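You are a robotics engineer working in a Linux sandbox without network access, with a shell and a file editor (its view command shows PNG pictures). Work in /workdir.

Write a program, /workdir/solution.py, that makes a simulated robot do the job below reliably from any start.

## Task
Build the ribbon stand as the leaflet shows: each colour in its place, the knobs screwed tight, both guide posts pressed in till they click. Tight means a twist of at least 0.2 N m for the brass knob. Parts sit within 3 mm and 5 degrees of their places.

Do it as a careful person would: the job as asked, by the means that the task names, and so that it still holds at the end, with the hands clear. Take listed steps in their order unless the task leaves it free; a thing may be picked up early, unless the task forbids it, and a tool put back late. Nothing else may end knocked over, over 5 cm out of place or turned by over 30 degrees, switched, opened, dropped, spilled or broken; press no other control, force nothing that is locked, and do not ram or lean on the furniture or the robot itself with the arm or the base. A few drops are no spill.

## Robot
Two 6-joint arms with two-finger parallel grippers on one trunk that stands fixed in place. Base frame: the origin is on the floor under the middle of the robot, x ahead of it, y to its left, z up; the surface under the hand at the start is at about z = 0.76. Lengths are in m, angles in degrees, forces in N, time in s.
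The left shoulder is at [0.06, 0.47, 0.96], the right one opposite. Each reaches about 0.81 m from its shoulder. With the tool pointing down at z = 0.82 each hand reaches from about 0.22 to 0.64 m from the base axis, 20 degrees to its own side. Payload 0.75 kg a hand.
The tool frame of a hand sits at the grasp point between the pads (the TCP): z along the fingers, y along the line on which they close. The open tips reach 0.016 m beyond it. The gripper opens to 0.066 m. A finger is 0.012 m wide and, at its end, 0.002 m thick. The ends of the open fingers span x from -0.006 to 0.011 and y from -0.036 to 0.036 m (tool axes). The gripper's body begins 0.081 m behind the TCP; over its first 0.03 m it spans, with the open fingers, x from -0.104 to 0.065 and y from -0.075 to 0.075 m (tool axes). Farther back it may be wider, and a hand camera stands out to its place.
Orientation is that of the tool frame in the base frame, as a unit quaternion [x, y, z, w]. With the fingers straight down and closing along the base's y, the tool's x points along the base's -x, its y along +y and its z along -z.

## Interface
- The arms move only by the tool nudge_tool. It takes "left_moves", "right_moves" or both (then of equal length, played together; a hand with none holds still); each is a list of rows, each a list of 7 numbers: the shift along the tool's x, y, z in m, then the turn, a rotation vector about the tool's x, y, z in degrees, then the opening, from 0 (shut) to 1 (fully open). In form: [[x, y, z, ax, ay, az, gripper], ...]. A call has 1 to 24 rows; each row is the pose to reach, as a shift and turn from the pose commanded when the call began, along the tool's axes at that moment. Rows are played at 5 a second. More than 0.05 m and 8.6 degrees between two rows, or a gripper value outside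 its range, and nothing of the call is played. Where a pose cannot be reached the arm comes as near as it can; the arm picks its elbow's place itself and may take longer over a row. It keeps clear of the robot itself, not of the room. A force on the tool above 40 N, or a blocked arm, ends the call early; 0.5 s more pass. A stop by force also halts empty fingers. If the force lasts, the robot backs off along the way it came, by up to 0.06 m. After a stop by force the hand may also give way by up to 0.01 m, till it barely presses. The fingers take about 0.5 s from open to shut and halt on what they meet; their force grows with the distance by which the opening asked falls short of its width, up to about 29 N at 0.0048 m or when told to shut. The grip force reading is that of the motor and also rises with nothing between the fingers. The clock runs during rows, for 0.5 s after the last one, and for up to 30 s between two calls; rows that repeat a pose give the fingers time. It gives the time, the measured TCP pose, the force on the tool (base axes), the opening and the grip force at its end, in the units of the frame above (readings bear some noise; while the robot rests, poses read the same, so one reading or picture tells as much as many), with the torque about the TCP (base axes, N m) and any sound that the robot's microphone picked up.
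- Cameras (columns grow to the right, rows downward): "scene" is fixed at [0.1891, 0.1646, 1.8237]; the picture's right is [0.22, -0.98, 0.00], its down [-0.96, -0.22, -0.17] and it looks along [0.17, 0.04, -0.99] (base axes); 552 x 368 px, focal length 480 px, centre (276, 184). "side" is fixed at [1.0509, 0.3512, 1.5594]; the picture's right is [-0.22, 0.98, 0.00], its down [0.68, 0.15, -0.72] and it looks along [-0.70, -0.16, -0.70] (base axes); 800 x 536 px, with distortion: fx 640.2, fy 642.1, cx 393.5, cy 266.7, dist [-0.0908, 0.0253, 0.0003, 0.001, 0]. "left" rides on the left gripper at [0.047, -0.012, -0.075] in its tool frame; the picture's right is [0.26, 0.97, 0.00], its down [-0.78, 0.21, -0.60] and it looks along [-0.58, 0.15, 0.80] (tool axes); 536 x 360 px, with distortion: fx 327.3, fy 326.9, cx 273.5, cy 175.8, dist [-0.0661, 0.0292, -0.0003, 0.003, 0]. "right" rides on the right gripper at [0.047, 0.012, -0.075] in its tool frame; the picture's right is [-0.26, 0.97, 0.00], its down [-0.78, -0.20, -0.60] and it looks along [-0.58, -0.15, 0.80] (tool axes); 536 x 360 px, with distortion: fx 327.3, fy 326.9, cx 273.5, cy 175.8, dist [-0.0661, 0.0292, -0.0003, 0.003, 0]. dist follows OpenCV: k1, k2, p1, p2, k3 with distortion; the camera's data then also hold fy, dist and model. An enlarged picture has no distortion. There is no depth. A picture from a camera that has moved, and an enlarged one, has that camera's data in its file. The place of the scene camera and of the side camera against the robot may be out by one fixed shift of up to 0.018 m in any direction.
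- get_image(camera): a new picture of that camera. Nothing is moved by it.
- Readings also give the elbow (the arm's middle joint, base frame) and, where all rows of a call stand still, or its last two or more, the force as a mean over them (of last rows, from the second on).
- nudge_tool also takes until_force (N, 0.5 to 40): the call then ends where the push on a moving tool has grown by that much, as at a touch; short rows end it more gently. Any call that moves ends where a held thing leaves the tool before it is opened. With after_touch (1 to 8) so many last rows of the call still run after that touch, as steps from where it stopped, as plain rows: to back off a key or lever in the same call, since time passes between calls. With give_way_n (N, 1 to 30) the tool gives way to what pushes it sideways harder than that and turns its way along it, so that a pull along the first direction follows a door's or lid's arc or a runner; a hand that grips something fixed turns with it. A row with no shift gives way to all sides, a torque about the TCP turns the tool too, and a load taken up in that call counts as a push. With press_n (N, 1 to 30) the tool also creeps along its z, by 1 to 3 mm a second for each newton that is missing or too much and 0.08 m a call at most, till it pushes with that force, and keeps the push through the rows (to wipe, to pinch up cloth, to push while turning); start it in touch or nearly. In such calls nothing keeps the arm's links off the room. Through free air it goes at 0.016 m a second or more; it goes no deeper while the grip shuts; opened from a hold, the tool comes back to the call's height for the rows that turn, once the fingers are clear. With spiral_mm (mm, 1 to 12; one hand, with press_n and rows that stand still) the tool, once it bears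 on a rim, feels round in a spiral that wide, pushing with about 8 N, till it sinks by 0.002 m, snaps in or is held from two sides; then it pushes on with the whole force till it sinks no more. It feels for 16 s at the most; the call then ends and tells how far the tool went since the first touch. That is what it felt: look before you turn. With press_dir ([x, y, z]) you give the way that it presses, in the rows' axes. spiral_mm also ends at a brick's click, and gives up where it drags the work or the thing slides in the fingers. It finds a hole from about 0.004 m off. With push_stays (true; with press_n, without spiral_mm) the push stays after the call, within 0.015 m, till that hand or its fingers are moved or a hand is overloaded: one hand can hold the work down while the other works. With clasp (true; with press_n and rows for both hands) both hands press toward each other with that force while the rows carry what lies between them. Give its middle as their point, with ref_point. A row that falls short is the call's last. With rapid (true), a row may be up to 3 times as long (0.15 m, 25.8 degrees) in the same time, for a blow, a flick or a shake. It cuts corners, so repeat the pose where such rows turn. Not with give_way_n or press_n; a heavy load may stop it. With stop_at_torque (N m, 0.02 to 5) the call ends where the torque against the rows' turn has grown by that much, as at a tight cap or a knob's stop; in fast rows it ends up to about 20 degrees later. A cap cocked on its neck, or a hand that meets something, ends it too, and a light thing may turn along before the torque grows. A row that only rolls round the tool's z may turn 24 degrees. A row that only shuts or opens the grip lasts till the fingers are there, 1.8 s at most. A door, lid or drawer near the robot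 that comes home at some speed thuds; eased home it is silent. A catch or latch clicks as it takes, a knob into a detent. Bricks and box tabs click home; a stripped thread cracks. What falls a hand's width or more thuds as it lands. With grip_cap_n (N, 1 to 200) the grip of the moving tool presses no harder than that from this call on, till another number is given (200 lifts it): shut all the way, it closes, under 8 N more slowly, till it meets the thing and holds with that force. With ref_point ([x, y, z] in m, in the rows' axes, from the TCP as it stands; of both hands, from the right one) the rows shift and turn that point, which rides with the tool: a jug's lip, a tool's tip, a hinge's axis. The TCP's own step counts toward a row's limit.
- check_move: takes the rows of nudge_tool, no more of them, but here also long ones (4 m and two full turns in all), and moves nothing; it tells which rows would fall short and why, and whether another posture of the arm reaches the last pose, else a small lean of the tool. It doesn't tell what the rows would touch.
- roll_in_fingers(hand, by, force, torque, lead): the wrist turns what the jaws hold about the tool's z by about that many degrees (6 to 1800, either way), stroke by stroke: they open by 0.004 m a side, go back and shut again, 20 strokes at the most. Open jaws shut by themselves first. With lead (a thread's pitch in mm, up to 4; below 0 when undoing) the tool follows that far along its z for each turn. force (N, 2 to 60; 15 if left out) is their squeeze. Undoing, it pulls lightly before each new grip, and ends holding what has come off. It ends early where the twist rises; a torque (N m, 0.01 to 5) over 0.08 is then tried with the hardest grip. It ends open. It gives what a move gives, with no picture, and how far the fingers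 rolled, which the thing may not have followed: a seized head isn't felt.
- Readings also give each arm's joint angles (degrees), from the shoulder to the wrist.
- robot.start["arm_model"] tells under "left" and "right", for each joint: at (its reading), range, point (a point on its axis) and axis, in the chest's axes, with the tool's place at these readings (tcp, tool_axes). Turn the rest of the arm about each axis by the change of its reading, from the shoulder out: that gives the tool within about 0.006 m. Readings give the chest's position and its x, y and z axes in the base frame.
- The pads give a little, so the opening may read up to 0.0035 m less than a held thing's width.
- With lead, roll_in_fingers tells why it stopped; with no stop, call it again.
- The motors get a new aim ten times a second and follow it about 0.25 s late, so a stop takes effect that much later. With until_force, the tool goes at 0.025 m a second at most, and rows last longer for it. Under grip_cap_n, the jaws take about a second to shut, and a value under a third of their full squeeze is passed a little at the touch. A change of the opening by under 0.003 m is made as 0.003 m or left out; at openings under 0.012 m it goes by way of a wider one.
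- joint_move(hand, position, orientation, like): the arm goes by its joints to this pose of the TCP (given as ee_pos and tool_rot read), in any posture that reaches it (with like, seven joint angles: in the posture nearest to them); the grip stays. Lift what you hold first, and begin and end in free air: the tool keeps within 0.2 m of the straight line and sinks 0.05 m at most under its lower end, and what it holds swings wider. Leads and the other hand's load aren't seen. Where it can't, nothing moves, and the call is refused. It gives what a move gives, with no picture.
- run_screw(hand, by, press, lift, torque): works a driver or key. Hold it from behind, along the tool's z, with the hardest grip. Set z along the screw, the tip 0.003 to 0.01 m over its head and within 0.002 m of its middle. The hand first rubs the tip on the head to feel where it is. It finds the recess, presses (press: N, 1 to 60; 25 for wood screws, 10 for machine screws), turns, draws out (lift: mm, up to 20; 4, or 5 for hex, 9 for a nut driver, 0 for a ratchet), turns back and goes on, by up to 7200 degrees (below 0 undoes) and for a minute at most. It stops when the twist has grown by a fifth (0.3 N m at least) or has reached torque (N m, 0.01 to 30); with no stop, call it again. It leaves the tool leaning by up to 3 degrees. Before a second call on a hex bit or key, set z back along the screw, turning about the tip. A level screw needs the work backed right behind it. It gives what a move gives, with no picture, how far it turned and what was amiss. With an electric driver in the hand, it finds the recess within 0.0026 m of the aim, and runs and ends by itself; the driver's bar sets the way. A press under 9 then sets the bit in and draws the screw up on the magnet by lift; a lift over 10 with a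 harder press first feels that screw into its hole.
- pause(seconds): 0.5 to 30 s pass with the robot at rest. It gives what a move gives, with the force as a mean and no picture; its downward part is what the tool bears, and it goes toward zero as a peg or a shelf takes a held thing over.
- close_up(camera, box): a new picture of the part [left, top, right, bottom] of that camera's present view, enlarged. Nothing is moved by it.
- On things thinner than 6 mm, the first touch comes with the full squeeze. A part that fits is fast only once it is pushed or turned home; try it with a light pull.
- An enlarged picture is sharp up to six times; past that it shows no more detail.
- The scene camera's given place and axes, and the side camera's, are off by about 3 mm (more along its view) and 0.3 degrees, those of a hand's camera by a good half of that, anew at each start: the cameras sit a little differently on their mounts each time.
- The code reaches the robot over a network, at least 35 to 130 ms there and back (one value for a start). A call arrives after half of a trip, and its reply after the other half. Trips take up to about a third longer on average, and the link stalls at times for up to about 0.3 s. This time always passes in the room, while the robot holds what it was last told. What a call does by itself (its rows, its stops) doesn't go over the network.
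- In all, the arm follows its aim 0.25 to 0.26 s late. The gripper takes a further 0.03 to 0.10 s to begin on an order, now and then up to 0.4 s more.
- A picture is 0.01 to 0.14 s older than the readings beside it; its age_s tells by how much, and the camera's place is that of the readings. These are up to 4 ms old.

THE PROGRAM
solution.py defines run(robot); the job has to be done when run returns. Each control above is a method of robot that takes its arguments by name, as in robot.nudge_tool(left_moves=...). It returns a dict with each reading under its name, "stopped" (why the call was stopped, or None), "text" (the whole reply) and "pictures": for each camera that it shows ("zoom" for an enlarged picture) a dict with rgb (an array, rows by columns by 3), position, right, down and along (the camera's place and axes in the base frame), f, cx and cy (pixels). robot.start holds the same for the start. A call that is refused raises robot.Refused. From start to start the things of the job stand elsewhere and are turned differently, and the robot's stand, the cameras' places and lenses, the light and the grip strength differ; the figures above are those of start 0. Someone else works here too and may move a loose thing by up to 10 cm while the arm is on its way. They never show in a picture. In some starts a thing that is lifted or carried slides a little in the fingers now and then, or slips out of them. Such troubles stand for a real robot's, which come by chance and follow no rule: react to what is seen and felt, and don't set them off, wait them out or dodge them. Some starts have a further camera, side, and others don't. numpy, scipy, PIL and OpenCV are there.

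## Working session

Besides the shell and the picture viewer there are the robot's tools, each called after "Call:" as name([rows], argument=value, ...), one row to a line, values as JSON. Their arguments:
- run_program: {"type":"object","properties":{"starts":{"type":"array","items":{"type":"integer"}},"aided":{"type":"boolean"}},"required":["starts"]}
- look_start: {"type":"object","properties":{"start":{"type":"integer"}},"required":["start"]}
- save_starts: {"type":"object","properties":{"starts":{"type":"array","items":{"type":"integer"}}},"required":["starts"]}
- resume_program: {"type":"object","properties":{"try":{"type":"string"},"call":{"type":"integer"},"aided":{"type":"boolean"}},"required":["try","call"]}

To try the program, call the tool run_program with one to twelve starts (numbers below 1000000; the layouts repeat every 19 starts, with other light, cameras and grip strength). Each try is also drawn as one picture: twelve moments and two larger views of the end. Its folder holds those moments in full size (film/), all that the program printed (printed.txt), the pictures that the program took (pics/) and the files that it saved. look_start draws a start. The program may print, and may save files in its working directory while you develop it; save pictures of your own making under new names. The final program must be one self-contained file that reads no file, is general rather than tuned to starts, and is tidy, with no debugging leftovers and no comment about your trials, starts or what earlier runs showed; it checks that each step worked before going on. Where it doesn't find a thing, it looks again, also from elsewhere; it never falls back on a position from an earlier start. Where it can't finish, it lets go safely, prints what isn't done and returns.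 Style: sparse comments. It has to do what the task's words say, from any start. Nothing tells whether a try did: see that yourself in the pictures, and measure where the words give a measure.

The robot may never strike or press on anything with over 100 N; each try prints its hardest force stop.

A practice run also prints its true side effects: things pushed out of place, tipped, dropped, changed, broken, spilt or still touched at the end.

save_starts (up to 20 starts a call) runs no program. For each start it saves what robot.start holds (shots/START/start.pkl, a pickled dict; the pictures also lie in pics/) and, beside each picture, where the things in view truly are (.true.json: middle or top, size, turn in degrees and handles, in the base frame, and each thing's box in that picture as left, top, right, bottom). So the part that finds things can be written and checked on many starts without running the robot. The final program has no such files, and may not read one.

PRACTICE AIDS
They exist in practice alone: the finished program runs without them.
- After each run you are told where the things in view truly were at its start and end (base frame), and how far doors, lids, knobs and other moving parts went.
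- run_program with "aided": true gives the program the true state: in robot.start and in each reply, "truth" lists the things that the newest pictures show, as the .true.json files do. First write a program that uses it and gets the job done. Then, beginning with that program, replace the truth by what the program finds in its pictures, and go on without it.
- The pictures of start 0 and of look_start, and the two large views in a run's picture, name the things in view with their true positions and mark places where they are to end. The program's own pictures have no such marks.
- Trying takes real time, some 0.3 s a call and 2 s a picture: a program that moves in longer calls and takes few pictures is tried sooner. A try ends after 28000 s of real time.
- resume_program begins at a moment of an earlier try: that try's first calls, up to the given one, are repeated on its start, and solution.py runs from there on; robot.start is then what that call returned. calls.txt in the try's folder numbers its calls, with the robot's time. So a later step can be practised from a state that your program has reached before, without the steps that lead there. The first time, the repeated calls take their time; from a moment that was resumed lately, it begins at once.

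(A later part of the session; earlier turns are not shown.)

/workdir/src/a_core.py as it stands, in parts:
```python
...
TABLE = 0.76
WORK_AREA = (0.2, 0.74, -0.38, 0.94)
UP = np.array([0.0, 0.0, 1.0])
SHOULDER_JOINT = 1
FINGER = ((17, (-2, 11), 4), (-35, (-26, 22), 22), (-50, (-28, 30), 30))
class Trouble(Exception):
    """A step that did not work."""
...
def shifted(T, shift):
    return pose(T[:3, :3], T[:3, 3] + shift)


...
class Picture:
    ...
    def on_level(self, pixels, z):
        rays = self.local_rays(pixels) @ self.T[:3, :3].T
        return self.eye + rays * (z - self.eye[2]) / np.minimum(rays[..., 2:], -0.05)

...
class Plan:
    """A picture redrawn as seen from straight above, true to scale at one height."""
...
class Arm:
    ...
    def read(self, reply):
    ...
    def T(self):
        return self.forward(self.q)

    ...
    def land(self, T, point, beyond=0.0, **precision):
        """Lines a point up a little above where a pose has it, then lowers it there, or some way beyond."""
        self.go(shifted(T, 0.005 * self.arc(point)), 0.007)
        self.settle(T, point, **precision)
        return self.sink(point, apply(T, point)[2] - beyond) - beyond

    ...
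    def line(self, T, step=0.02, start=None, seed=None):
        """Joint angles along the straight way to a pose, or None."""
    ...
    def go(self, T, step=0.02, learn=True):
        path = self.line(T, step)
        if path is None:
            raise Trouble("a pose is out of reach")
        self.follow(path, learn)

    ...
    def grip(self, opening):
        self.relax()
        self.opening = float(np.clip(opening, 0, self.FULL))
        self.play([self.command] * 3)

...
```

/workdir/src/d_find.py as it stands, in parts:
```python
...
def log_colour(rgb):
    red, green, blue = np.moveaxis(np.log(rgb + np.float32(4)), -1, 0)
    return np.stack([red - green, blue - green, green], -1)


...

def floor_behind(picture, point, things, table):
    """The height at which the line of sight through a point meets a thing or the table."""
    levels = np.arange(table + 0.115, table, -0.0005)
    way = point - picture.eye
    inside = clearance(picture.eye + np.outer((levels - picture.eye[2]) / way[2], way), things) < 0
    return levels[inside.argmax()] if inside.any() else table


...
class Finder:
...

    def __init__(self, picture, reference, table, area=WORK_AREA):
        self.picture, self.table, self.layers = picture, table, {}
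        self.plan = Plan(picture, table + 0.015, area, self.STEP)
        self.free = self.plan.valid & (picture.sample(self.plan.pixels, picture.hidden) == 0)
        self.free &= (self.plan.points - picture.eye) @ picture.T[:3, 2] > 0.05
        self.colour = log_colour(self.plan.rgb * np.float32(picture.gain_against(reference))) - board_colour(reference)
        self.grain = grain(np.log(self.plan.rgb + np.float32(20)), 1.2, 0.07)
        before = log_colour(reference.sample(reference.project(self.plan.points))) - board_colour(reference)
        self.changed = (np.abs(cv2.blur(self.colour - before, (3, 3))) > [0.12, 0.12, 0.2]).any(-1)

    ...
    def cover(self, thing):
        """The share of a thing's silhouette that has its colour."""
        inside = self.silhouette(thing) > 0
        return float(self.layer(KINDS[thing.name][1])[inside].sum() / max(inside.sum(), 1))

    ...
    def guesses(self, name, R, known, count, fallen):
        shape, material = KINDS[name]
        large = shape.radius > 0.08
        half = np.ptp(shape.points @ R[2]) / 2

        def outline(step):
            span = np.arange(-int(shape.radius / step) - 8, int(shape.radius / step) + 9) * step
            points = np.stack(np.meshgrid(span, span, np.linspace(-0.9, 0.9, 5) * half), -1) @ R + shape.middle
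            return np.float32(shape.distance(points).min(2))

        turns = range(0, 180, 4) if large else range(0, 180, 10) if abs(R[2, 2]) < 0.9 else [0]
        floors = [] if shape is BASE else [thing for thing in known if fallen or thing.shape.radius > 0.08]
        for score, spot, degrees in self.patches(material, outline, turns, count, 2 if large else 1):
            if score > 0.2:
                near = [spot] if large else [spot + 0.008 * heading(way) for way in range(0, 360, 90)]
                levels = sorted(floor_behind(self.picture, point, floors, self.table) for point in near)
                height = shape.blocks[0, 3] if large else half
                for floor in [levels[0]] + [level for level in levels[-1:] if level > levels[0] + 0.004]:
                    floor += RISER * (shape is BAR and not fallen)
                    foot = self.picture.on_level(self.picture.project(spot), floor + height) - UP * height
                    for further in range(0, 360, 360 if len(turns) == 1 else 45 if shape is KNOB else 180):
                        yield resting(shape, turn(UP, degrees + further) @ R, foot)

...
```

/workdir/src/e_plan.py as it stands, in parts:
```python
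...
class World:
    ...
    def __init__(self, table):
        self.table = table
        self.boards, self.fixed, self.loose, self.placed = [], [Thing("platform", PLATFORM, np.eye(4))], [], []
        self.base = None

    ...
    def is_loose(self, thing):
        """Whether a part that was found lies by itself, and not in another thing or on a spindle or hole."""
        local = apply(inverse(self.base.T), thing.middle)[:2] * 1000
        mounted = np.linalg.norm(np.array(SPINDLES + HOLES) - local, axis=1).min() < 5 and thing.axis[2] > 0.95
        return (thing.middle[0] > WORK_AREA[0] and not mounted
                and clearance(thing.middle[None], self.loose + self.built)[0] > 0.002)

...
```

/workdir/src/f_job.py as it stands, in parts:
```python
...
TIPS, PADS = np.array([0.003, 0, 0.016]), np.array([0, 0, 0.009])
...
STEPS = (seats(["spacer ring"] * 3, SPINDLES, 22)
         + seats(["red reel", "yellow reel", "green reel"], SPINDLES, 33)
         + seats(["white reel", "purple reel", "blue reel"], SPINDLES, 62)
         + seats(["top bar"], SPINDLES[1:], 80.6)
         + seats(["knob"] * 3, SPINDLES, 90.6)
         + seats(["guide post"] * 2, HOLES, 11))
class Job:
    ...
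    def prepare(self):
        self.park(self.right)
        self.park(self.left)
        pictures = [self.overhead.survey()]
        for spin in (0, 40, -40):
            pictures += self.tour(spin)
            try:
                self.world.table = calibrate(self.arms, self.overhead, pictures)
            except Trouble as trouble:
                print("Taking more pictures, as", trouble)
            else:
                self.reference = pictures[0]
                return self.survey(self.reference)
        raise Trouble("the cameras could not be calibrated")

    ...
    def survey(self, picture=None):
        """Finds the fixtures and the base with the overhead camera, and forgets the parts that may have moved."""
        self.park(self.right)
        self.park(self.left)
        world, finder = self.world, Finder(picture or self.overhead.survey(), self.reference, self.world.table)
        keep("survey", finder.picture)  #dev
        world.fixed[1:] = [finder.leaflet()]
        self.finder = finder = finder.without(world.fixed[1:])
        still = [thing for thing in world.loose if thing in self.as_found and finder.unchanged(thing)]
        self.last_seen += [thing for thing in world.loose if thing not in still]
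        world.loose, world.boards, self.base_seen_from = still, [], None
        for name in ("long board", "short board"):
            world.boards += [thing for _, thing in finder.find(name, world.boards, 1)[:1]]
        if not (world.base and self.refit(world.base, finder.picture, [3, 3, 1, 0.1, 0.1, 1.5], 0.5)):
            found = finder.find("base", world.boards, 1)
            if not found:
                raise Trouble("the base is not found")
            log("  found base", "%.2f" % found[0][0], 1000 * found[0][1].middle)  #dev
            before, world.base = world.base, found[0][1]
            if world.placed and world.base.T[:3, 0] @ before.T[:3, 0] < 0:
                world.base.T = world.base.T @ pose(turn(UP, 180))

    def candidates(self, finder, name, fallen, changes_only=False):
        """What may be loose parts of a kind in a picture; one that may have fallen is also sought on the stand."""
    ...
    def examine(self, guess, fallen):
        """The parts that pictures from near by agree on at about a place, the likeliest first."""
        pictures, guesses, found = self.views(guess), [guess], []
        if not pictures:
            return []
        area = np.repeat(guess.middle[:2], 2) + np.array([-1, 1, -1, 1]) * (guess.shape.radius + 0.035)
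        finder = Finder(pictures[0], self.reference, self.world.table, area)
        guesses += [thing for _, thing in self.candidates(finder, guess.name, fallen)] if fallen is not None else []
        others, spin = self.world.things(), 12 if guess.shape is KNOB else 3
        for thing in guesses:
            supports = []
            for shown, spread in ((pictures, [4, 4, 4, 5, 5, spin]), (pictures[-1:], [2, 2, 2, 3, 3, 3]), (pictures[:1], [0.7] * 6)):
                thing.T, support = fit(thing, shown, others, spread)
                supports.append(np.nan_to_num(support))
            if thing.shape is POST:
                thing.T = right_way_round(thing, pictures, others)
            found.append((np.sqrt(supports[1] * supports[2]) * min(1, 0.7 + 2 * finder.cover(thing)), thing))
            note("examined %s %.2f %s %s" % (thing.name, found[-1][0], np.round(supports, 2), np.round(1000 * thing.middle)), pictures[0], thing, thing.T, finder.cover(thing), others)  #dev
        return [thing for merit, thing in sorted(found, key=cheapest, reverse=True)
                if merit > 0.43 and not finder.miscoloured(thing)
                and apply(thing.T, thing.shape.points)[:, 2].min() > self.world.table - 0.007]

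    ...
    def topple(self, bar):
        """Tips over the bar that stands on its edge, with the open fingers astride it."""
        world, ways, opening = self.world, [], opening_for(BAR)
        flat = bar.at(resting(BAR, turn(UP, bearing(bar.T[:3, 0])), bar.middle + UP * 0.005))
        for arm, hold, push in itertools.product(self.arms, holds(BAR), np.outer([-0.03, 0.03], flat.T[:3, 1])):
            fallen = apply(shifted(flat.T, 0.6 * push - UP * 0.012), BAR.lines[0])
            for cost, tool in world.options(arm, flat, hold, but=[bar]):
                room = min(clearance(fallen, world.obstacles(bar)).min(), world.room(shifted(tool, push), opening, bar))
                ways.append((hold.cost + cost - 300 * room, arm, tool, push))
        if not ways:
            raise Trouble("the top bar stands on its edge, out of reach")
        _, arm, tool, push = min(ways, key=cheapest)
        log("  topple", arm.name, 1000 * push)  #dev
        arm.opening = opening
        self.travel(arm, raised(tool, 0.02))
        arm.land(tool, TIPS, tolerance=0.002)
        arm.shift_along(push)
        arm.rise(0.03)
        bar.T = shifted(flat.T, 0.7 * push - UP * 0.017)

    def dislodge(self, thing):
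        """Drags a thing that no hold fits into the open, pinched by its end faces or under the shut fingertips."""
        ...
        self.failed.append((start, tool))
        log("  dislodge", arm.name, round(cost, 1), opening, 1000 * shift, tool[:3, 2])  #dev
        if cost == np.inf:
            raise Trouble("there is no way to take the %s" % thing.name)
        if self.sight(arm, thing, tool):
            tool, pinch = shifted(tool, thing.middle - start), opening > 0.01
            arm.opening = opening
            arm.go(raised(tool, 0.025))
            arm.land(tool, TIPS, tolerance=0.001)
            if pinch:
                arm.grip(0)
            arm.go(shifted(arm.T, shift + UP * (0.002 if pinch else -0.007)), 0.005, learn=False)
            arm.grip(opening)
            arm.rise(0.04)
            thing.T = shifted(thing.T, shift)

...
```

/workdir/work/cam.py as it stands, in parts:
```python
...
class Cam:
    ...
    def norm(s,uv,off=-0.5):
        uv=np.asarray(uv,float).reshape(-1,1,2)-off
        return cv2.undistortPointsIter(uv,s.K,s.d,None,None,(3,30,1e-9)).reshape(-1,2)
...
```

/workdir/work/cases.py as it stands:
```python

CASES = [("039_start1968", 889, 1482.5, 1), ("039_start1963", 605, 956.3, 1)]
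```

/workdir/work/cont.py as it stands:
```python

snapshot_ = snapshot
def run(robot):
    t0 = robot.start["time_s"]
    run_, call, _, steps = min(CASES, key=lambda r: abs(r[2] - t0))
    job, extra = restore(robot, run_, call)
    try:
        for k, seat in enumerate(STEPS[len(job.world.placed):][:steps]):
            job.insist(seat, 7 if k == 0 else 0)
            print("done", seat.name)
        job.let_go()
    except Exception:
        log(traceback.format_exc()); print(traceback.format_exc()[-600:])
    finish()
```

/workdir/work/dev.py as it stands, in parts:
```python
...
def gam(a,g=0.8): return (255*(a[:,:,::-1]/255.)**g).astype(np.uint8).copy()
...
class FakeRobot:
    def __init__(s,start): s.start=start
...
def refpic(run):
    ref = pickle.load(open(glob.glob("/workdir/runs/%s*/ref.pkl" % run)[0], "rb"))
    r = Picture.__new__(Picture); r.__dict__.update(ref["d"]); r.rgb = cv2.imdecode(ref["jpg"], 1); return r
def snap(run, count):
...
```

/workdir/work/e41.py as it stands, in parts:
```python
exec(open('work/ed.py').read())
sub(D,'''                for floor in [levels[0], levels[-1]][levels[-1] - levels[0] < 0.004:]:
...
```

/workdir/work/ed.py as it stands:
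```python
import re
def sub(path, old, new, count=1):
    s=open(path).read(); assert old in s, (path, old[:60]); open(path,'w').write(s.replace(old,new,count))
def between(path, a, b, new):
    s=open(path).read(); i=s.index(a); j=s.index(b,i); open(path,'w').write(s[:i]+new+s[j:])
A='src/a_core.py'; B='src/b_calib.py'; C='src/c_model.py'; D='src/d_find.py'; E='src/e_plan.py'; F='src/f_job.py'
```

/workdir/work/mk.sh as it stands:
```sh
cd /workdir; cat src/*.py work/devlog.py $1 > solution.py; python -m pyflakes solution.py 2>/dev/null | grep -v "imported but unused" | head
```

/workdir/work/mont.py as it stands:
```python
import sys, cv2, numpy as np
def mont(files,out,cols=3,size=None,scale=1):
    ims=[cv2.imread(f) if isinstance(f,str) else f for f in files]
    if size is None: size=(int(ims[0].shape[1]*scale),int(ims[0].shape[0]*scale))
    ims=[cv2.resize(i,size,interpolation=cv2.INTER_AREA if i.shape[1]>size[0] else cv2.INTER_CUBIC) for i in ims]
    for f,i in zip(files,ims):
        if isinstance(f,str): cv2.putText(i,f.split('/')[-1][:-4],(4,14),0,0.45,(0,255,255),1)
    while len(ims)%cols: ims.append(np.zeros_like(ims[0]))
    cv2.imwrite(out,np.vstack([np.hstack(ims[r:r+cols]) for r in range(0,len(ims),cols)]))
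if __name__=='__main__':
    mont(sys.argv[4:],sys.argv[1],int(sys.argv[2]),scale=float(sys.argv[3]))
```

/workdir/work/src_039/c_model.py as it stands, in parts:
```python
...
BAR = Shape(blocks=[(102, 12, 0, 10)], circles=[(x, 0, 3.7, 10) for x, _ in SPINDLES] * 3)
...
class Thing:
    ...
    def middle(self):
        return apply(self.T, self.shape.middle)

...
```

```bash
cd /workdir; export OMP_NUM_THREADS=1; grep -v "HEARD\|settled\|push\|tighten\|regrip\|stroke\|tips ab\|peg\|guide post\|knob" runs/041_start1963/log.txt | cut -c1-170 | head -70
```

```text
  #0 survey
  #1 fit base 0.71 [ 0.1  0.  -0.5] [-0.1 -0.1 -0. ] 
STEP top bar True
  SNAP 622 step 961.8 cpu 3
  #2 fit base 0.66 [-0.   0.3  0.9] [ 0.2  0.1 -0.1] 
  #3 examined top bar 0.22 [0.26 0.31 0.19] [487. 213. 843.] 0.09 [0. 0. 0.] [0. 0. 0.] 
  found top bar [('0.40', [584.0, 204.0, 770.0], '-0.31'), ('0.39', [582.0, 253.0, 779.0], '-0.22'), ('0.26', [592.0, 267.0, 764.0], '1.00')]
  #11 examined top bar 0.47 [0.46 0.48 0.45] [584. 220. 773.] 0.70 [0. 0. 0.] [0. 0. 0.] 
  #12 examined top bar 0.36 [0.37 0.5  0.26] [580. 200. 779.] 0.57 [0. 0. 0.] [0. 0. 0.] 
  #13 examined top bar 0.32 [0.36 0.35 0.3 ] [576. 254. 778.] 0.55 [0. 0. 0.] [0. 0. 0.] 
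  #14 examined top bar 0.29 [0.28 0.29 0.29] [588. 266. 770.] 0.66 [0. 0. 0.] [0. 0. 0.] 
  plan None inf
  dislodge left 3.5 0.003 [-11.49   9.64   0.  ] [ 0.17 -0.3  -0.94]
  #15 fit top bar 0.57 [ 0.9 -0.4 -0.6] [-0.2 -3.4  0.2] 
    sunk 1 above 0.3 beyond 0.09 [-3.6  1.7  3.4]
  #16 survey
  #17 fit base 0.70 [-0.1 -0.3 -0.5] [-0.1 -0.1  0.1] 
  found top bar [('0.41', [581.0, 249.0, 778.0], '-0.19'), ('0.41', [578.0, 201.0, 778.0], '-0.18'), ('0.22', [585.0, 232.0, 761.0], '1.00'), ('0.20', [582.0, 182.0, 761.
  #25 examined top bar 0.44 [0.42 0.54 0.36] [583. 219. 772.] 0.70 [0. 0. 0.] [0. 0. 0.] 
  #26 examined top bar 0.38 [0.38 0.4  0.37] [581. 247. 779.] 0.64 [0. 0. 0.] [0. 0. 0.] 
  #27 examined top bar 0.42 [0.41 0.46 0.39] [578. 201. 780.] 0.59 [0. 0. 0.] [0. 0. 0.] 
  #28 examined top bar 0.30 [0.3  0.4  0.23] [583. 225. 762.] 0.56 [0. 0. 0.] [0. 0. 0.] 
  plan None inf
  dislodge left 4.7 0.003 [-11.49   9.64   0.  ] [ 0.  0. -1.]
  #29 fit top bar 0.61 [ 1.4  0.4 -0.1] [ 0.3 -4.   0.5] 
    sunk 1 above -0.2 beyond 0.20 [-9.9  4.6  1.6]
  #30 survey
  #31 fit base 0.71 [ 0.1  0.  -0.4] [-0.1 -0.  -0. ] 
  found top bar [('0.42', [581.0, 248.0, 779.0], '-0.19'), ('0.39', [578.0, 201.0, 778.0], '-0.18'), ('0.25', [588.0, 225.0, 767.0], '1.00'), ('0.20', [582.0, 183.0, 761.
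  #39 examined top bar 0.42 [0.44 0.44 0.41] [585. 221. 771.] 0.71 [0. 0. 0.] [0. 0. 0.] 
  #40 examined top bar 0.38 [0.38 0.35 0.41] [581. 246. 779.] 0.68 [0. 0. 0.] [0. 0. 0.] 
  #41 examined top bar 0.39 [0.39 0.41 0.38] [578. 201. 781.] 0.58 [0. 0. 0.] [0. 0. 0.] 
  #42 examined top bar 0.36 [0.32 0.47 0.27] [581. 221. 771.] 0.64 [0. 0. 0.] [0. 0. 0.] 
  found top bar [('0.61', [585.0, 220.0, 767.0], '0.93'), ('0.32', [576.0, 270.0, 770.0], '0.13')]
  found top bar [('0.41', [581.0, 250.0, 779.0], '-0.20'), ('0.23', [584.0, 237.0, 763.0], '1.00'), ('0.22', [586.0, 186.0, 765.0], '1.00'), ('0.20', [593.0, 203.0, 772.0
  #43 examined top bar 0.45 [0.46 0.44 0.46] [584. 220. 771.] 0.68 [0. 0. 0.] [0. 0. 0.] 
  #44 examined top bar 0.36 [0.39 0.34 0.37] [580. 247. 779.] 0.66 [0. 0. 0.] [0. 0. 0.] 
  #45 examined top bar 0.27 [0.27 0.3  0.24] [582. 239. 764.] 0.54 [0. 0. 0.] [0. 0. 0.] 
  #46 examined top bar 0.29 [0.28 0.31 0.28] [582. 186. 771.] 0.58 [0. 0. 0.] [0. 0. 0.] 
  found top bar [('0.46', [580.0, 220.0, 777.0], '-0.20'), ('0.31', [581.0, 281.0, 780.0], '-0.13'), ('0.25', [585.0, 220.0, 760.0], '1.00'), ('0.20', [590.0, 265.0, 766.
  #47 examined top bar 0.40 [0.41 0.45 0.36] [577. 268. 773.] 0.37 [0. 0. 0.] [0. 0. 0.] 
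  #48 examined top bar 0.42 [0.46 0.45 0.39] [579. 220. 780.] 0.52 [0. 0. 0.] [0. 0. 0.] 
  #49 examined top bar 0.41 [0.4  0.32 0.53] [576. 283. 788.] 0.47 [0. 0. 0.] [0. 0. 0.] 
  #50 examined top bar 0.36 [0.34 0.5  0.26] [581. 224. 764.] 0.41 [0. 0. 0.] [0. 0. 0.] 
  found top bar [('0.61', [585.0, 220.0, 767.0], '0.93'), ('0.25', [212.0, 229.0, 772.0], '0.01'), ('0.22', [590.0, 270.0, 766.0], '1.00')]
  found top bar [('0.40', [581.0, 252.0, 779.0], '-0.21'), ('0.25', [589.0, 226.0, 764.0], '1.00'), ('0.23', [586.0, 183.0, 764.0], '1.00'), ('0.20', [594.0, 204.0, 772.0
  #51 examined top bar 0.45 [0.43 0.43 0.47] [585. 220. 769.] 0.71 [0. 0. 0.] [0. 0. 0.] 
  #52 examined top bar 0.35 [0.39 0.34 0.36] [580. 248. 779.] 0.67 [0. 0. 0.] [0. 0. 0.] 
  #53 examined top bar 0.37 [0.37 0.47 0.29] [584. 220. 766.] 0.65 [0. 0. 0.] [0. 0. 0.] 
  #54 examined top bar 0.29 [0.28 0.3  0.29] [582. 187. 772.] 0.59 [0. 0. 0.] [0. 0. 0.] 
  found top bar [('0.36', [213.0, 235.0, 772.0], '0.08'), ('0.16', [223.0, 183.0, 773.0], '-0.08'), ('0.11', [209.0, 182.0, 764.0], '1.00')]
  #55 examined top bar 0.63 [0.61 0.59 0.66] [213. 233. 771.] 0.20 [0. 0. 0.] [0. 0. 0.] 
  #56 examined top bar 0.61 [0.61 0.58 0.64] [213. 235. 771.] 0.20 [0. 0. 0.] [0. 0. 0.] 
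  #57 examined top bar 0.33 [0.45 0.77 0.23] [225. 181. 773.] 0.05 [0. 0. 0.] [0. 0. 0.] 
TROUBLE the top bar stands on its edge, out of reach
  #58 survey
  #59 fit base 0.71 [ 0.1 -0.  -0.3] [-0.1 -0.  -0. ] 
STEP top bar True
  SNAP 809 step 1383.3 cpu 84
  #60 fit base 0.68 [-0.5  0.1  1.2] [ 0.2  0.1 -0. ] 
  #61 examined top bar 0.20 [0.26 0.24 0.2 ] [486. 205. 850.] 0.09 [0. 0. 0.] [0. 0. 0.] 
  found top bar [('0.39', [213.0, 245.0, 772.0], '0.08'), ('0.11', [211.0, 191.0, 767.0], '1.00'), ('0.00', [228.0, 190.0, 773.0], '-0.10')]
  #89 examined top bar 0.63 [0.6  0.6  0.67] [214. 233. 770.] 0.24 [0. 0. 0.] [0. 0. 0.] 
  #90 examined top bar 0.65 [0.63 0.6  0.7 ] [213. 246. 770.] 0.25 [0. 0. 0.] [0. 0. 0.] 
TROUBLE the top bar stands on its edge, out of reach
  #91 survey
  #92 fit base 0.71 [ 0.4 -0.1 -0.6] [-0.1 -0.1  0. ] 
STEP top bar True
  SNAP 902 step 1601.6 cpu 129
  #93 fit base 0.63 [-0.   0.4  0.6] [ 0.2  0.1 -0.1] 
```

```bash
cd /workdir; export OMP_NUM_THREADS=1; cat > work/e42.py <<'E'
exec(open('work/ed.py').read())
sub(E,'thing.middle[0] > WORK_AREA[0] and not mounted','thing.middle[0] > NEAR_EDGE and not mounted')
sub(A,'WORK_AREA = (0.2, 0.74, -0.38, 0.94)\n','WORK_AREA = (0.2, 0.74, -0.38, 0.94)\nNEAR_EDGE = 0.235\n')
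sub(F,'''            found.append((np.sqrt(supports[1] * supports[2]) * min(1, 0.7 + 2 * finder.cover(thing)), thing))
''','''            colour = 0.5 + finder.cover(thing) if thing.shape is BAR else min(1, 0.7 + 2 * finder.cover(thing))
            found.append((np.sqrt(supports[1] * supports[2]) * colour, thing))
''')
sub(F,'''            arm.land(tool, TIPS, tolerance=0.001)
            if pinch:
                arm.grip(0)
            arm.go(shifted(arm.T, shift + UP * (0.002 if pinch else -0.007)), 0.005, learn=False)
''','''            arm.land(tool, TIPS, 0 if pinch else 0.012, tolerance=0.001)
            if pinch:
                arm.grip(0)
            arm.go(shifted(arm.T, shift + UP * (0.002 if pinch else -0.006)), 0.005, learn=False)
''')
sub(F,'''        if not ways:
            raise Trouble("the top bar stands on its edge, out of reach")
''','''        if not ways:
            return self.dislodge(bar)
''')
E
python work/e42.py; sh work/mk.sh "work/cases.py work/cont.py"; cat > work/c8.py <<'E'
exec(open('/workdir/work/dev.py').read())
ims=[]
for f in sorted(glob.glob('/workdir/runs/039_*')):
    r=refpic(f.split('/')[-1]); p=Plan(r,0.76,(0.15,0.35,-0.4,0.95),0.002); im=gam(p.rgb)
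    for x in (0.2,0.235): cv2.line(im,(int((x-0.15)/0.002),0),(int((x-0.15)/0.002),700),(0,255,0),1)
    ims.append(im)
cv2.imwrite('/workdir/work/a.png',np.hstack(ims))
E
python work/c8.py
```

```text
(no output)
```

View /workdir/work/a.png

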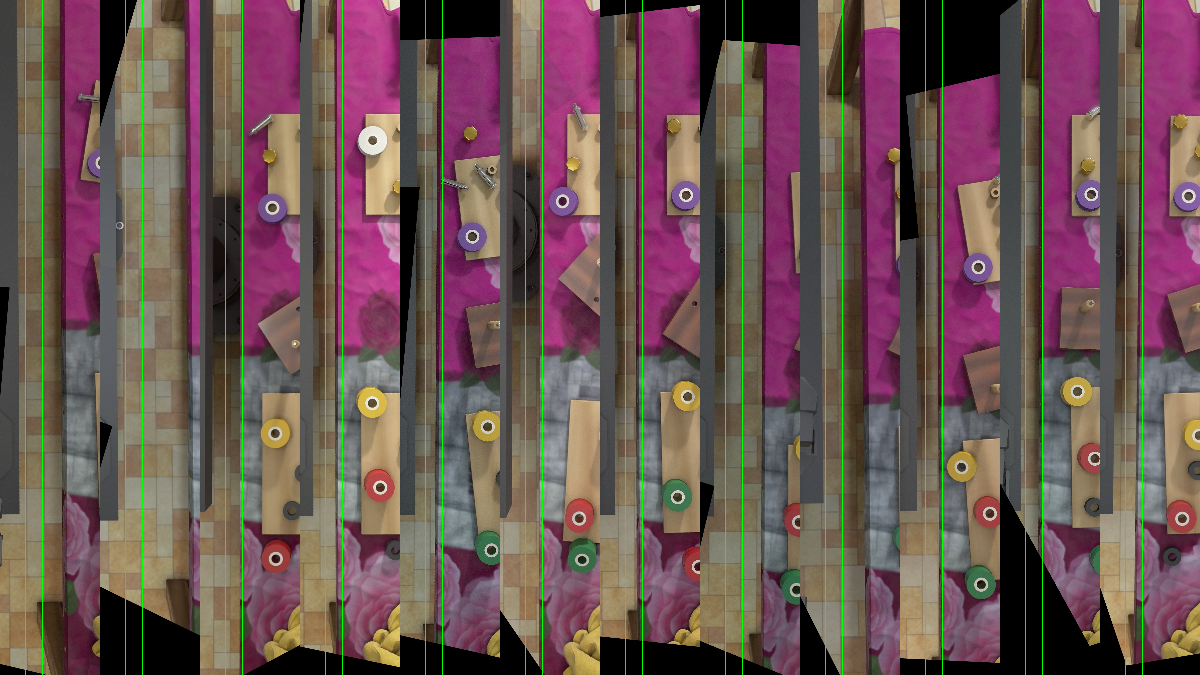

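Call:
resume_program(try="039_start1963", call=605)

```text
start 1963: the program ran to its end; ended at 2893 s after 825 calls; force stops 0; side effects: none; picture: runs/042_start1963/film.png
truly, at the start (base frame, m): ribbon stand base middle [0.474, 0.204, 0.808], turned -85.0 degrees; spacer ring middle [0.342, 0.697, 0.765], turned -18.0 degrees; wide red reel middle [0.308, 0.562, 0.782], turned -102.0 degrees; narrow white reel middle [0.297, -0.113, 0.776], turned 80.0 degrees; spacer ring middle [0.37, 0.488, 0.773], turned -41.0 degrees; wide yellow reel middle [0.293, 0.399, 0.782], turned -169.0 degrees; narrow purple reel middle [0.408, 0.005, 0.776], turned 175.0 degrees; spacer ring middle [0.446, 0.375, 0.77], turned 59.0 degrees; wide green reel middle [0.45, 0.719, 0.774], turned 1.0 degrees; narrow blue reel middle [0.52, -0.013, 0.775], turned -134.0 degrees; top bar middle [0.444, 0.525, 0.781], turned -90.0 degrees; brass knob middle [0.408, -0.138, 0.778], turned 87.0 degrees; brass knob middle [0.463, -0.179, 0.77], turned -60.0 degrees; brass knob middle [0.349, -0.021, 0.778], turned 83.0 degrees; guide post middle [0.398, -0.062, 0.776], turned 71.0 degrees; guide post middle [0.424, -0.093, 0.776], turned 80.0 degrees
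truly, at the end (base frame, m): ribbon stand base middle [0.464, 0.208, 0.808], turned -82.0 degrees; wide red reel middle [0.471, 0.291, 0.807], turned -163.0 degrees; narrow white reel middle [0.47, 0.291, 0.83], turned 37.0 degrees; wide yellow reel middle [0.481, 0.209, 0.807], turned 164.0 degrees; narrow purple reel middle [0.482, 0.21, 0.83], turned 45.0 degrees; wide green reel middle [0.492, 0.129, 0.807], turned -132.0 degrees; narrow blue reel middle [0.493, 0.129, 0.83], turned -76.0 degrees; top bar middle [0.481, 0.211, 0.845], turned 98.0 degrees; brass knob middle [0.408, -0.138, 0.778], turned 87.0 degrees; brass knob middle [0.463, -0.179, 0.77], turned -60.0 degrees; brass knob middle [0.349, -0.021, 0.778], turned 83.0 degrees; guide post middle [0.401, -0.062, 0.776], turned -19.0 degrees; guide post middle [0.427, -0.094, 0.776], turned -10.0 degrees
truly, parts that move: near lid corner tab turns from 90 (shut) to 0 (open) degrees: 0 at the start, 0 to 0 on the way, 0 at the end; near front hook tab turns from 90 (shut) to 0 (open) degrees: 36 at the start, -0 to 36 on the way, 36 at the end; front wall turns from 90 (shut) to 0 (open) degrees: 13 at the start, 13 to 13 on the way, 13 at the end; near front hook tab turns from 90 (shut) to 0 (open) degrees: -0 at the start, -0 to -0 on the way, -0 at the end; near front hook tab turns from 90 (shut) to 0 (open) degrees: 36 at the start, 36 to 36 on the way, 36 at the end; near front hook tab turns from 90 (shut) to 0 (open) degrees: 18 at the start, 18 to 18 on the way, 18 at the end; far front hook tab turns from 90 (shut) to 0 (open) degrees: 20 at the start, 20 to 20 on the way, 20 at the end; far lid corner tab turns from 90 (shut) to 0 (open) degrees: 0 at the start, 0 to 0 on the way, 0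 at the end
Trying again, as the top bar could not be taken
done top bar
```

```bash
cd /workdir; export OMP_NUM_THREADS=1; grep -v "HEARD\|settled\|push\|tighten\|regrip\|stroke\|tips ab\|peg\|guide post\|knob\|survey\|fit base" runs/042_start1963/log.txt | awk '/examined top bar/{n++; if(n>1) next} /found|plan|dislodge|STEP/{n=0} /found/{next} {print}' | cut -c1-110 | head -120
```

```text
STEP top bar True
  SNAP 622 step 961.8 cpu 3
  #3 examined top bar 0.15 [0.24 0.23 0.28] [485. 205. 851.] 0.09 [0. 0. 0.] [0. 0. 0.] 
  #13 examined top bar 0.58 [0.49 0.49 0.51] [584. 220. 773.] 0.66 [0. 0. 0.] [0. 0. 0.] 
  plan None inf
  dislodge left 3.5 0.003 [-11.49   9.64   0.  ] [ 0.17 -0.3  -0.94]
  #17 fit top bar 0.56 [ 1.1 -0.3 -0.7] [-0.2 -3.4  0.3] 
    sunk 1 above 5.4 beyond 0.50 [-10.1   4.1   8.4]
  #29 examined top bar 0.52 [0.35 0.45 0.44] [584. 220. 771.] 0.66 [0. 0. 0.] [0. 0. 0.] 
  plan None inf
  dislodge left 5.3 0.003 [-15.    25.98   0.  ] [ 0.  0. -1.]
  #33 fit top bar 0.62 [ 1.2 -0.8 -0.3] [-0.5 -3.7  0.1] 
    sunk 2 above 1.0 beyond 0.31 [-0.9  0.6  6.1]
  #44 examined top bar 0.34 [0.32 0.32 0.29] [577. 251. 769.] 0.61 [0. 0. 0.] [0. 0. 0.] 
  #48 examined top bar 0.48 [0.44 0.51 0.37] [576. 229. 765.] 0.60 [0. 0. 0.] [0. 0. 0.] 
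  #51 examined top bar 0.31 [0.41 0.63 0.53] [597. 275. 780.] 0.03 [0. 0. 0.] [0. 0. 0.] 
  #55 examined top bar 0.48 [0.4  0.54 0.34] [577. 228. 763.] 0.62 [0. 0. 0.] [0. 0. 0.] 
  #59 examined top bar 0.27 [0.27 0.34 0.23] [579. 269. 765.] 0.48 [0. 0. 0.] [0. 0. 0.] 
  #63 examined top bar 0.33 [0.4  0.33 0.49] [584. 239. 776.] 0.33 [0. 0. 0.] [0. 0. 0.] 
  plan None inf
  dislodge left 6.8 0.003 [-7.81 44.32  0.  ] [ 0.  0. -1.]
  #66 fit top bar 0.50 [-1.  -0.6  0.7] [ 0.8 10.5 -0. ] 
    sunk 1 above 9.2 beyond 1.07 [ 0.4 -1.7 11.5]
  #86 examined top bar 0.29 [0.31 0.33 0.23] [575. 267. 765.] 0.55 [0. 0. 0.] [0. 0. 0.] 
  #89 examined top bar 0.53 [0.48 0.55 0.41] [576. 246. 764.] 0.60 [0. 0. 0.] [0. 0. 0.] 
  plan None inf
  dislodge left 5.4 0.003 [-7.81 44.32  0.  ] [ 0.  0. -1.]
  #93 fit top bar 0.62 [-1.9 -0.2  1.1] [ 0.4 11.3 -0.2] 
    sunk 1 above 9.8 beyond 1.04 [ 5.3 -3.5 10.8]
  #105 examined top bar 0.27 [0.25 0.32 0.22] [575. 291. 767.] 0.50 [0. 0. 0.] [0. 0. 0.] 
  #109 examined top bar 0.49 [0.46 0.57 0.37] [574. 252. 765.] 0.57 [0. 0. 0.] [0. 0. 0.] 
  plan None inf
  dislodge left 4.0 0.003 [-7.81 44.32  0.  ] [ 0.  0. -1.]
  #113 fit top bar 0.52 [-1.8  0.8  1.2] [ 0.5 11.7  0.3] 
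    sunk 1 above 8.4 beyond 0.90 [-11.6   4.4  10.3]
  #124 examined top bar 0.35 [0.33 0.32 0.34] [572. 303. 766.] 0.55 [0. 0. 0.] [0. 0. 0.] 
  #128 examined top bar 0.48 [0.46 0.58 0.34] [572. 279. 763.] 0.58 [0. 0. 0.] [0. 0. 0.] 
  topple left [-29.93   2.11   0.  ]
    sunk 1 above -1.4 beyond -0.15 [-14.6   6.5   1.6]
TROUBLE the top bar could not be taken
STEP top bar True
  SNAP 1154 step 2250.8 cpu 257
  #136 examined top bar 0.15 [0.25 0.32 0.21] [481. 216. 845.] 0.09 [0. 0. 0.] [0. 0. 0.] 
  #146 examined top bar 0.13 [0.24 0.19 0.36] [544. 258. 766.] 0.01 [0. 0. 0.] [0. 0. 0.] 
  topple left [-29.89   2.55   0.  ]
    sunk 1 above -1.7 beyond -0.14 [-14.6   5.8   1.3]
  #160 examined top bar 0.12 [0.22 0.18 0.3 ] [543. 281. 769.] 0.01 [0. 0. 0.] [0. 0. 0.] 
  topple left [-29.92   2.24   0.  ]
    sunk 1 above -0.2 beyond 0.03 [ 0.9 -0.1  3.8]
  #182 examined top bar 0.12 [0.23 0.19 0.29] [547. 280. 763.] 0.00 [0. 0. 0.] [0. 0. 0.] 
  topple left [-29.9   2.5   0. ]
    sunk 2 above -2.2 beyond 0.08 [-6.7  2.1  2.5]
  #203 examined top bar 0.08 [0.21 0.17 0.16] [540. 292. 771.] 0.00 [0. 0. 0.] [0. 0. 0.] 
  plan 0 0.2
  #208 fit top bar 0.61 [ 0.4 -0.6  3.3] [0.4 0.9 0.1] 
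  #209 fit top bar 0.64 [-0.1  0.  -0.3] [0.4 0.1 0.1] 
    sunk 1 above -0.7 beyond -0.10 [-14.6   5.2   2.1]
  gripped 0.0232 23.4 [0.62 0.28 0.66]
  #210 held top bar 0.67 [-0.6 -0.2  1.9] [ 0.1 -0.8 -0.2] G [ 1.5 -0.2 17.8] [ 0.03 -0.   -1.  ] w 23.4
  SNAP 1403 fetched 2857.3 cpu 364
  #211 held top bar 0.68 [-0.1  0.2  0.8] [ 0.1 -0.2  0. ] G [ 1.3 -0.  18.6] [ 0.03 -0.   -1.  ] w 23.6
    sunk 2 above -0.2 beyond 0.26 [-7.3  4.2  0.8]
  entered -6.2 [-0.8  -0.94 10.5 ]
    lowered [ 0.34 -0.33  1.09]
    sunk 1 above 0.5 beyond 0.06 [-7.4  5.3  2.4]
  #213 fit top bar 0.67 [-0.4  0.2  0.3] [-0.2  1.2 -0.2] 
  seat [-0.22 -0.36  0.27] 1.2
CPU 364.350902008
```

```bash
cd /workdir; export OMP_NUM_THREADS=1; cat > work/e43.py <<'E'
exec(open('work/ed.py').read())
sub(A,'NEAR_EDGE = 0.235\n','')
sub(E,'thing.middle[0] > NEAR_EDGE and not mounted','thing.middle[0] > self.edge + 0.006 and not mounted')
sub(E,'''        self.table = table
        self.boards''','''        self.table, self.edge = table, WORK_AREA[0]
        self.boards''')
sub(D,'''def floor_behind(''','''def near_edge(picture, table):
    """The x of the table's near edge: the one step in colour that runs all along it."""
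    plan = Plan(picture, table, (WORK_AREA[0], 0.36, -0.25, 0.8), 0.002)
    colours = cv2.blur(log_colour(plan.rgb), (1, 9))
    steps = np.linalg.norm(colours[:, 4:] - colours[:, :-4], axis=2) * plan.valid[:, :-4]
    return plan.points[0, 2 + np.percentile(steps, 25, axis=0).argmax(), 0]


def floor_behind(''')
sub(F,'''                self.reference = pictures[0]
''','''                self.reference, self.world.edge = pictures[0], near_edge(pictures[0], self.world.table)
''')
E
python work/e43.py; cat > work/c8.py <<'E'
exec(open('/workdir/work/dev.py').read())
ims=[]
for f in sorted(glob.glob('/workdir/runs/039_*')+glob.glob('/workdir/runs/027_*')):
    r=refpic(f.split('/')[-1]); p=Plan(r,0.76,(0.17,0.37,-0.1,0.6),0.002); im=gam(p.rgb)
    x=near_edge(r,0.76); cv2.line(im,(int((x-0.17)/0.002),100),(int((x-0.17)/0.002),250),(0,255,0),1); print(round(x,3),end=' ')
    ims.append(im)
cv2.imwrite('/workdir/work/a.png',np.vstack([np.hstack(ims[:12]),np.hstack(ims[12:24])]))
E
python work/c8.py; sh work/mk.sh
```

```text
0.276 0.328 0.23 0.226 0.228 0.272 0.226 0.224 0.274 0.232 0.284 0.224 0.28 0.332 0.228 0.22 0.224 0.226 0.22 0.278 0.276 0.224 0.232 0.228 
```

View /workdir/work/a.png

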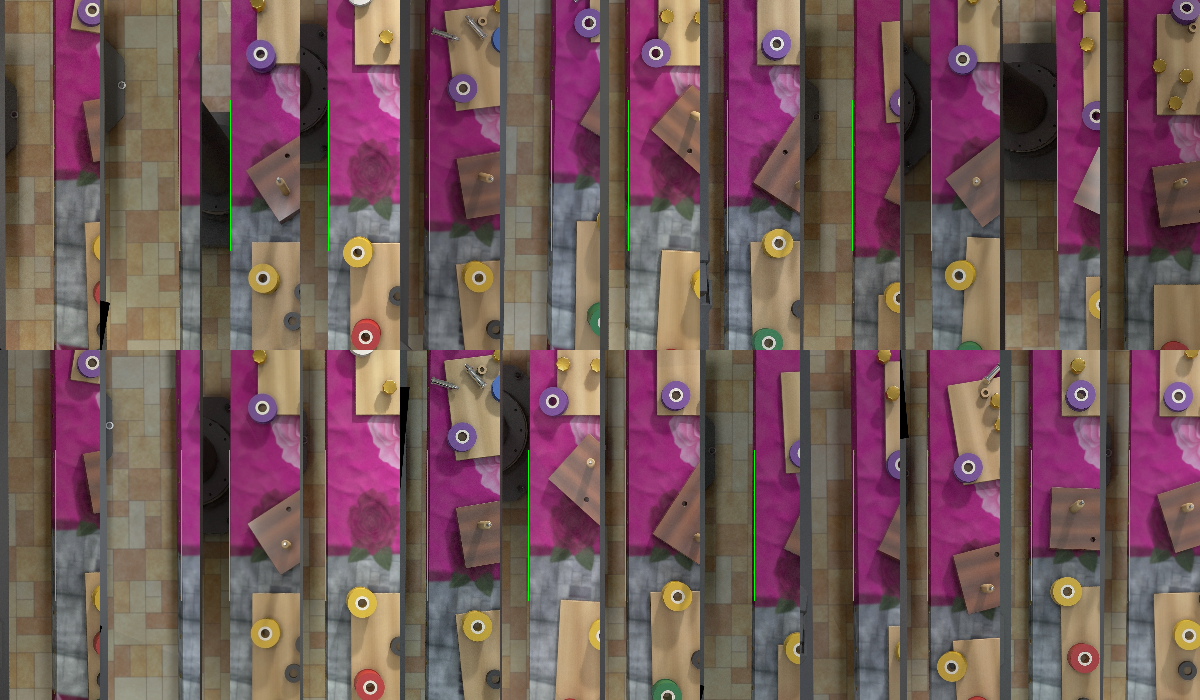

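```bash
cd /workdir; export OMP_NUM_THREADS=1; cat > work/e44.py <<'E'
exec(open('work/ed.py').read())
sub(D,'''    def __init__(self, picture, reference, table, area=WORK_AREA):
        self.picture, self.table, self.layers = picture, table, {}
        self.plan = Plan(picture, table + 0.015, area, self.STEP)
''','''    def __init__(self, picture, reference, world, area=WORK_AREA):
        self.picture, self.table, self.layers = picture, world.table, {}
        self.plan = Plan(picture, self.table + 0.015, area, self.STEP)
''')
sub(D,'''        self.free &= (self.plan.points - picture.eye) @ picture.T[:3, 2] > 0.05
''','''        self.free &= (self.plan.points - picture.eye) @ picture.T[:3, 2] > 0.05
        self.free &= picture.on_level(self.plan.pixels, self.table)[..., 0] > world.edge - 0.005
''')
s=open(F).read(); s=s.replace('self.reference, self.world.table)','self.reference, self.world)').replace('self.reference, self.world.table, area)','self.reference, self.world, area)'); open(F,'w').write(s)
E
python work/e44.py; grep -n "Finder(" src/*.py | cut -c1-170; sh work/mk.sh; cat > work/c9.py <<'E'
exec(open('/workdir/work/dev.py').read())
def log(*a): pass
for run,c in (('039_start1961',None),('039_start1974',None),('039_start1958',None)):
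    c=min(int(f.split('snap')[1][:-4]) for f in glob.glob('/workdir/runs/%s/snap*.pkl'%run))
    j=snap(run,c); w=j.world; w.edge=near_edge(j.reference,w.table); old=w.loose; w.loose=[]; j.as_found=[]; j.doubtful=[]
    j.park=lambda a:None; w.base=None; t0=time.time(); j.survey(j.reference)
    for name in dict.fromkeys(s.name for s in STEPS):
        print(name,[(round(float(m),2),np.round(t.middle*1000).astype(int).tolist()) for m,t in j.candidates(j.finder,name,False)], '|', [np.round(t.middle*1000).astype(int).tolist() for t in old if t.name==name])
    print(time.time()-t0)
E
python work/c9.py | cut -c1-250; rm -rf work/src_043; cp -r src work/src_043
```

```text
src/f_job.py:107:        world, finder = self.world, Finder(picture or self.overhead.survey(), self.reference, self.world)
src/f_job.py:159:        finder = Finder(pictures[0], self.reference, self.world, area)
src/f_job.py:207:                found = self.candidates(Finder(picture, self.reference, self.world, area), needed, True)
spacer ring [(0.59, [378, 486, 773]), (0.56, [334, 618, 770]), (0.56, [357, 543, 771]), (0.18, [478, 437, 764]), (0.12, [400, 326, 764])] | [[378, 486, 773], [357, 543, 771], [334, 618, 770]]
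red reel [(0.55, [304, 707, 773])] | [[304, 707, 773]]
yellow reel [(0.55, [302, 464, 782]), (0.22, [426, 814, 773])] | [[302, 464, 782]]
green reel [(0.53, [390, 726, 774])] | [[390, 727, 772]]
white reel [(0.49, [481, -5, 777])] | [[480, -5, 777]]
purple reel [(0.55, [296, 21, 776])] | [[296, 21, 776]]
blue reel [(0.58, [401, -6, 772])] | [[401, -6, 772]]
top bar [(0.49, [443, 527, 779]), (0.18, [444, 478, 780])] | [[444, 527, 780]]
knob [(0.59, [408, -119, 778]), (0.59, [485, -139, 777]), (0.48, [290, -83, 768]), (0.24, [312, 869, 768])] | [[485, -139, 777], [408, -119, 778], [291, -79, 778]]
guide post [(0.29, [270, -146, 766]), (0.21, [393, -164, 766]), (0.13, [695, -190, 766]), (0.12, [461, -241, 765])] | [[271, -145, 769], [393, -163, 775]]
8.152976512908936
spacer ring [(0.71, [335, 612, 769]), (0.7, [388, 386, 769]), (0.38, [426, 655, 770]), (0.16, [340, 355, 762]), (0.13, [273, 423, 762])] | [[335, 612, 769], [388, 386, 769]]
red reel [(0.73, [331, 513, 778])] | [[331, 513, 778]]
yellow reel [(0.71, [297, 383, 780]), (0.23, [433, 817, 770])] | [[297, 383, 780]]
green reel [(0.69, [357, 717, 771])] | [[357, 717, 771]]
white reel [(0.61, [521, 29, 773])] | [[524, 27, 765]]
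purple reel [(0.73, [327, -4, 772])] | [[327, -5, 772]]
blue reel [(0.7, [407, -16, 771])] | [[407, -16, 771]]
top bar [(0.76, [460, 511, 778]), (0.28, [461, 562, 777])] | [[460, 511, 778]]
knob [(0.64, [320, -62, 774]), (0.57, [411, -107, 773]), (0.55, [421, -178, 764]), (0.3, [371, 853, 765])] | [[320, -62, 773], [412, -107, 773], [421, -178, 764]]
guide post [(0.38, [476, -210, 766]), (0.34, [346, -181, 763]), (0.16, [284, 584, 772]), (0.13, [467, -240, 762])] | [[476, -210, 765], [345, -178, 768]]
8.351737976074219
spacer ring [(0.61, [542, 667, 774]), (0.59, [471, 595, 773]), (0.53, [397, 383, 769]), (0.12, [374, 621, 768])] | [[470, 594, 774], [396, 382, 775], [542, 667, 773]]
red reel [(0.62, [398, 575, 781])] | [[398, 575, 781]]
yellow reel [(0.64, [417, 475, 784]), (0.21, [531, 805, 778])] | [[417, 475, 784]]
green reel [(0.6, [456, 721, 773])] | [[456, 721, 773]]
white reel [(0.54, [554, -11, 780])] | [[554, -11, 779]]
purple reel [(0.64, [392, 12, 777])] | [[392, 12, 778]]
blue reel [(0.63, [589, -141, 779])] | [[589, -141, 778]]
top bar [(0.61, [563, 522, 783]), (0.26, [563, 478, 783])] | [[563, 522, 783]]
knob [(0.67, [424, -172, 773]), (0.63, [494, -182, 773]), (0.5, [471, -54, 781]), (0.29, [421, 862, 773])] | [[424, -172, 773], [494, -182, 773], [469, -54, 782]]
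guide post [(0.37, [397, -77, 779]), (0.3, [431, -116, 778]), (0.16, [590, 416, 771]), (0.16, [586, 458, 777])] | [[397, -77, 778], [430, -116, 779]]
7.8177690505981445
```

```bash
cd /workdir; export OMP_NUM_THREADS=1; cat > work/e45.py <<'E'
exec(open('work/ed.py').read())
sub(D,'''                for floor in [levels[0]] + [level for level in levels[-1:] if level > levels[0] + 0.004]:
''','''                for floor in [levels[-1], levels[0]] if fallen and np.ptp(levels) > 0.004 else levels[-1:]:
''')
E
python work/e45.py; python work/c9.py | cut -c1-250 | grep "ring\|knob\|post"; sh work/mk.sh; rm -rf work/src_043; cp -r src work/src_043
```

```text
spacer ring [(0.59, [378, 486, 773]), (0.56, [334, 618, 770]), (0.56, [357, 543, 771]), (0.18, [478, 437, 764]), (0.12, [400, 326, 764])] | [[378, 486, 773], [357, 543, 771], [334, 618, 770]]
knob [(0.59, [408, -119, 778]), (0.59, [485, -139, 777]), (0.46, [291, -80, 778]), (0.24, [312, 869, 768])] | [[485, -139, 777], [408, -119, 778], [291, -79, 778]]
guide post [(0.29, [270, -146, 766]), (0.19, [394, -162, 776]), (0.13, [695, -190, 766]), (0.12, [461, -241, 765])] | [[271, -145, 769], [393, -163, 775]]
spacer ring [(0.71, [335, 612, 769]), (0.7, [388, 386, 769]), (0.38, [426, 655, 770]), (0.16, [340, 355, 762]), (0.13, [273, 423, 762])] | [[335, 612, 769], [388, 386, 769]]
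knob [(0.64, [320, -62, 774]), (0.57, [411, -107, 773]), (0.55, [421, -178, 764]), (0.3, [371, 853, 765])] | [[320, -62, 773], [412, -107, 773], [421, -178, 764]]
guide post [(0.38, [476, -210, 766]), (0.34, [346, -181, 763]), (0.16, [284, 584, 772]), (0.13, [467, -240, 762])] | [[476, -210, 765], [345, -178, 768]]
spacer ring [(0.61, [542, 667, 774]), (0.59, [471, 595, 773]), (0.52, [395, 382, 776]), (0.12, [374, 621, 768])] | [[470, 594, 774], [396, 382, 775], [542, 667, 773]]
knob [(0.67, [422, -170, 781]), (0.63, [494, -182, 773]), (0.5, [471, -54, 781]), (0.29, [421, 862, 773])] | [[424, -172, 773], [494, -182, 773], [469, -54, 782]]
guide post [(0.37, [397, -77, 779]), (0.3, [431, -116, 778]), (0.16, [586, 458, 777]), (0.16, [587, 418, 778])] | [[397, -77, 778], [430, -116, 779]]
```

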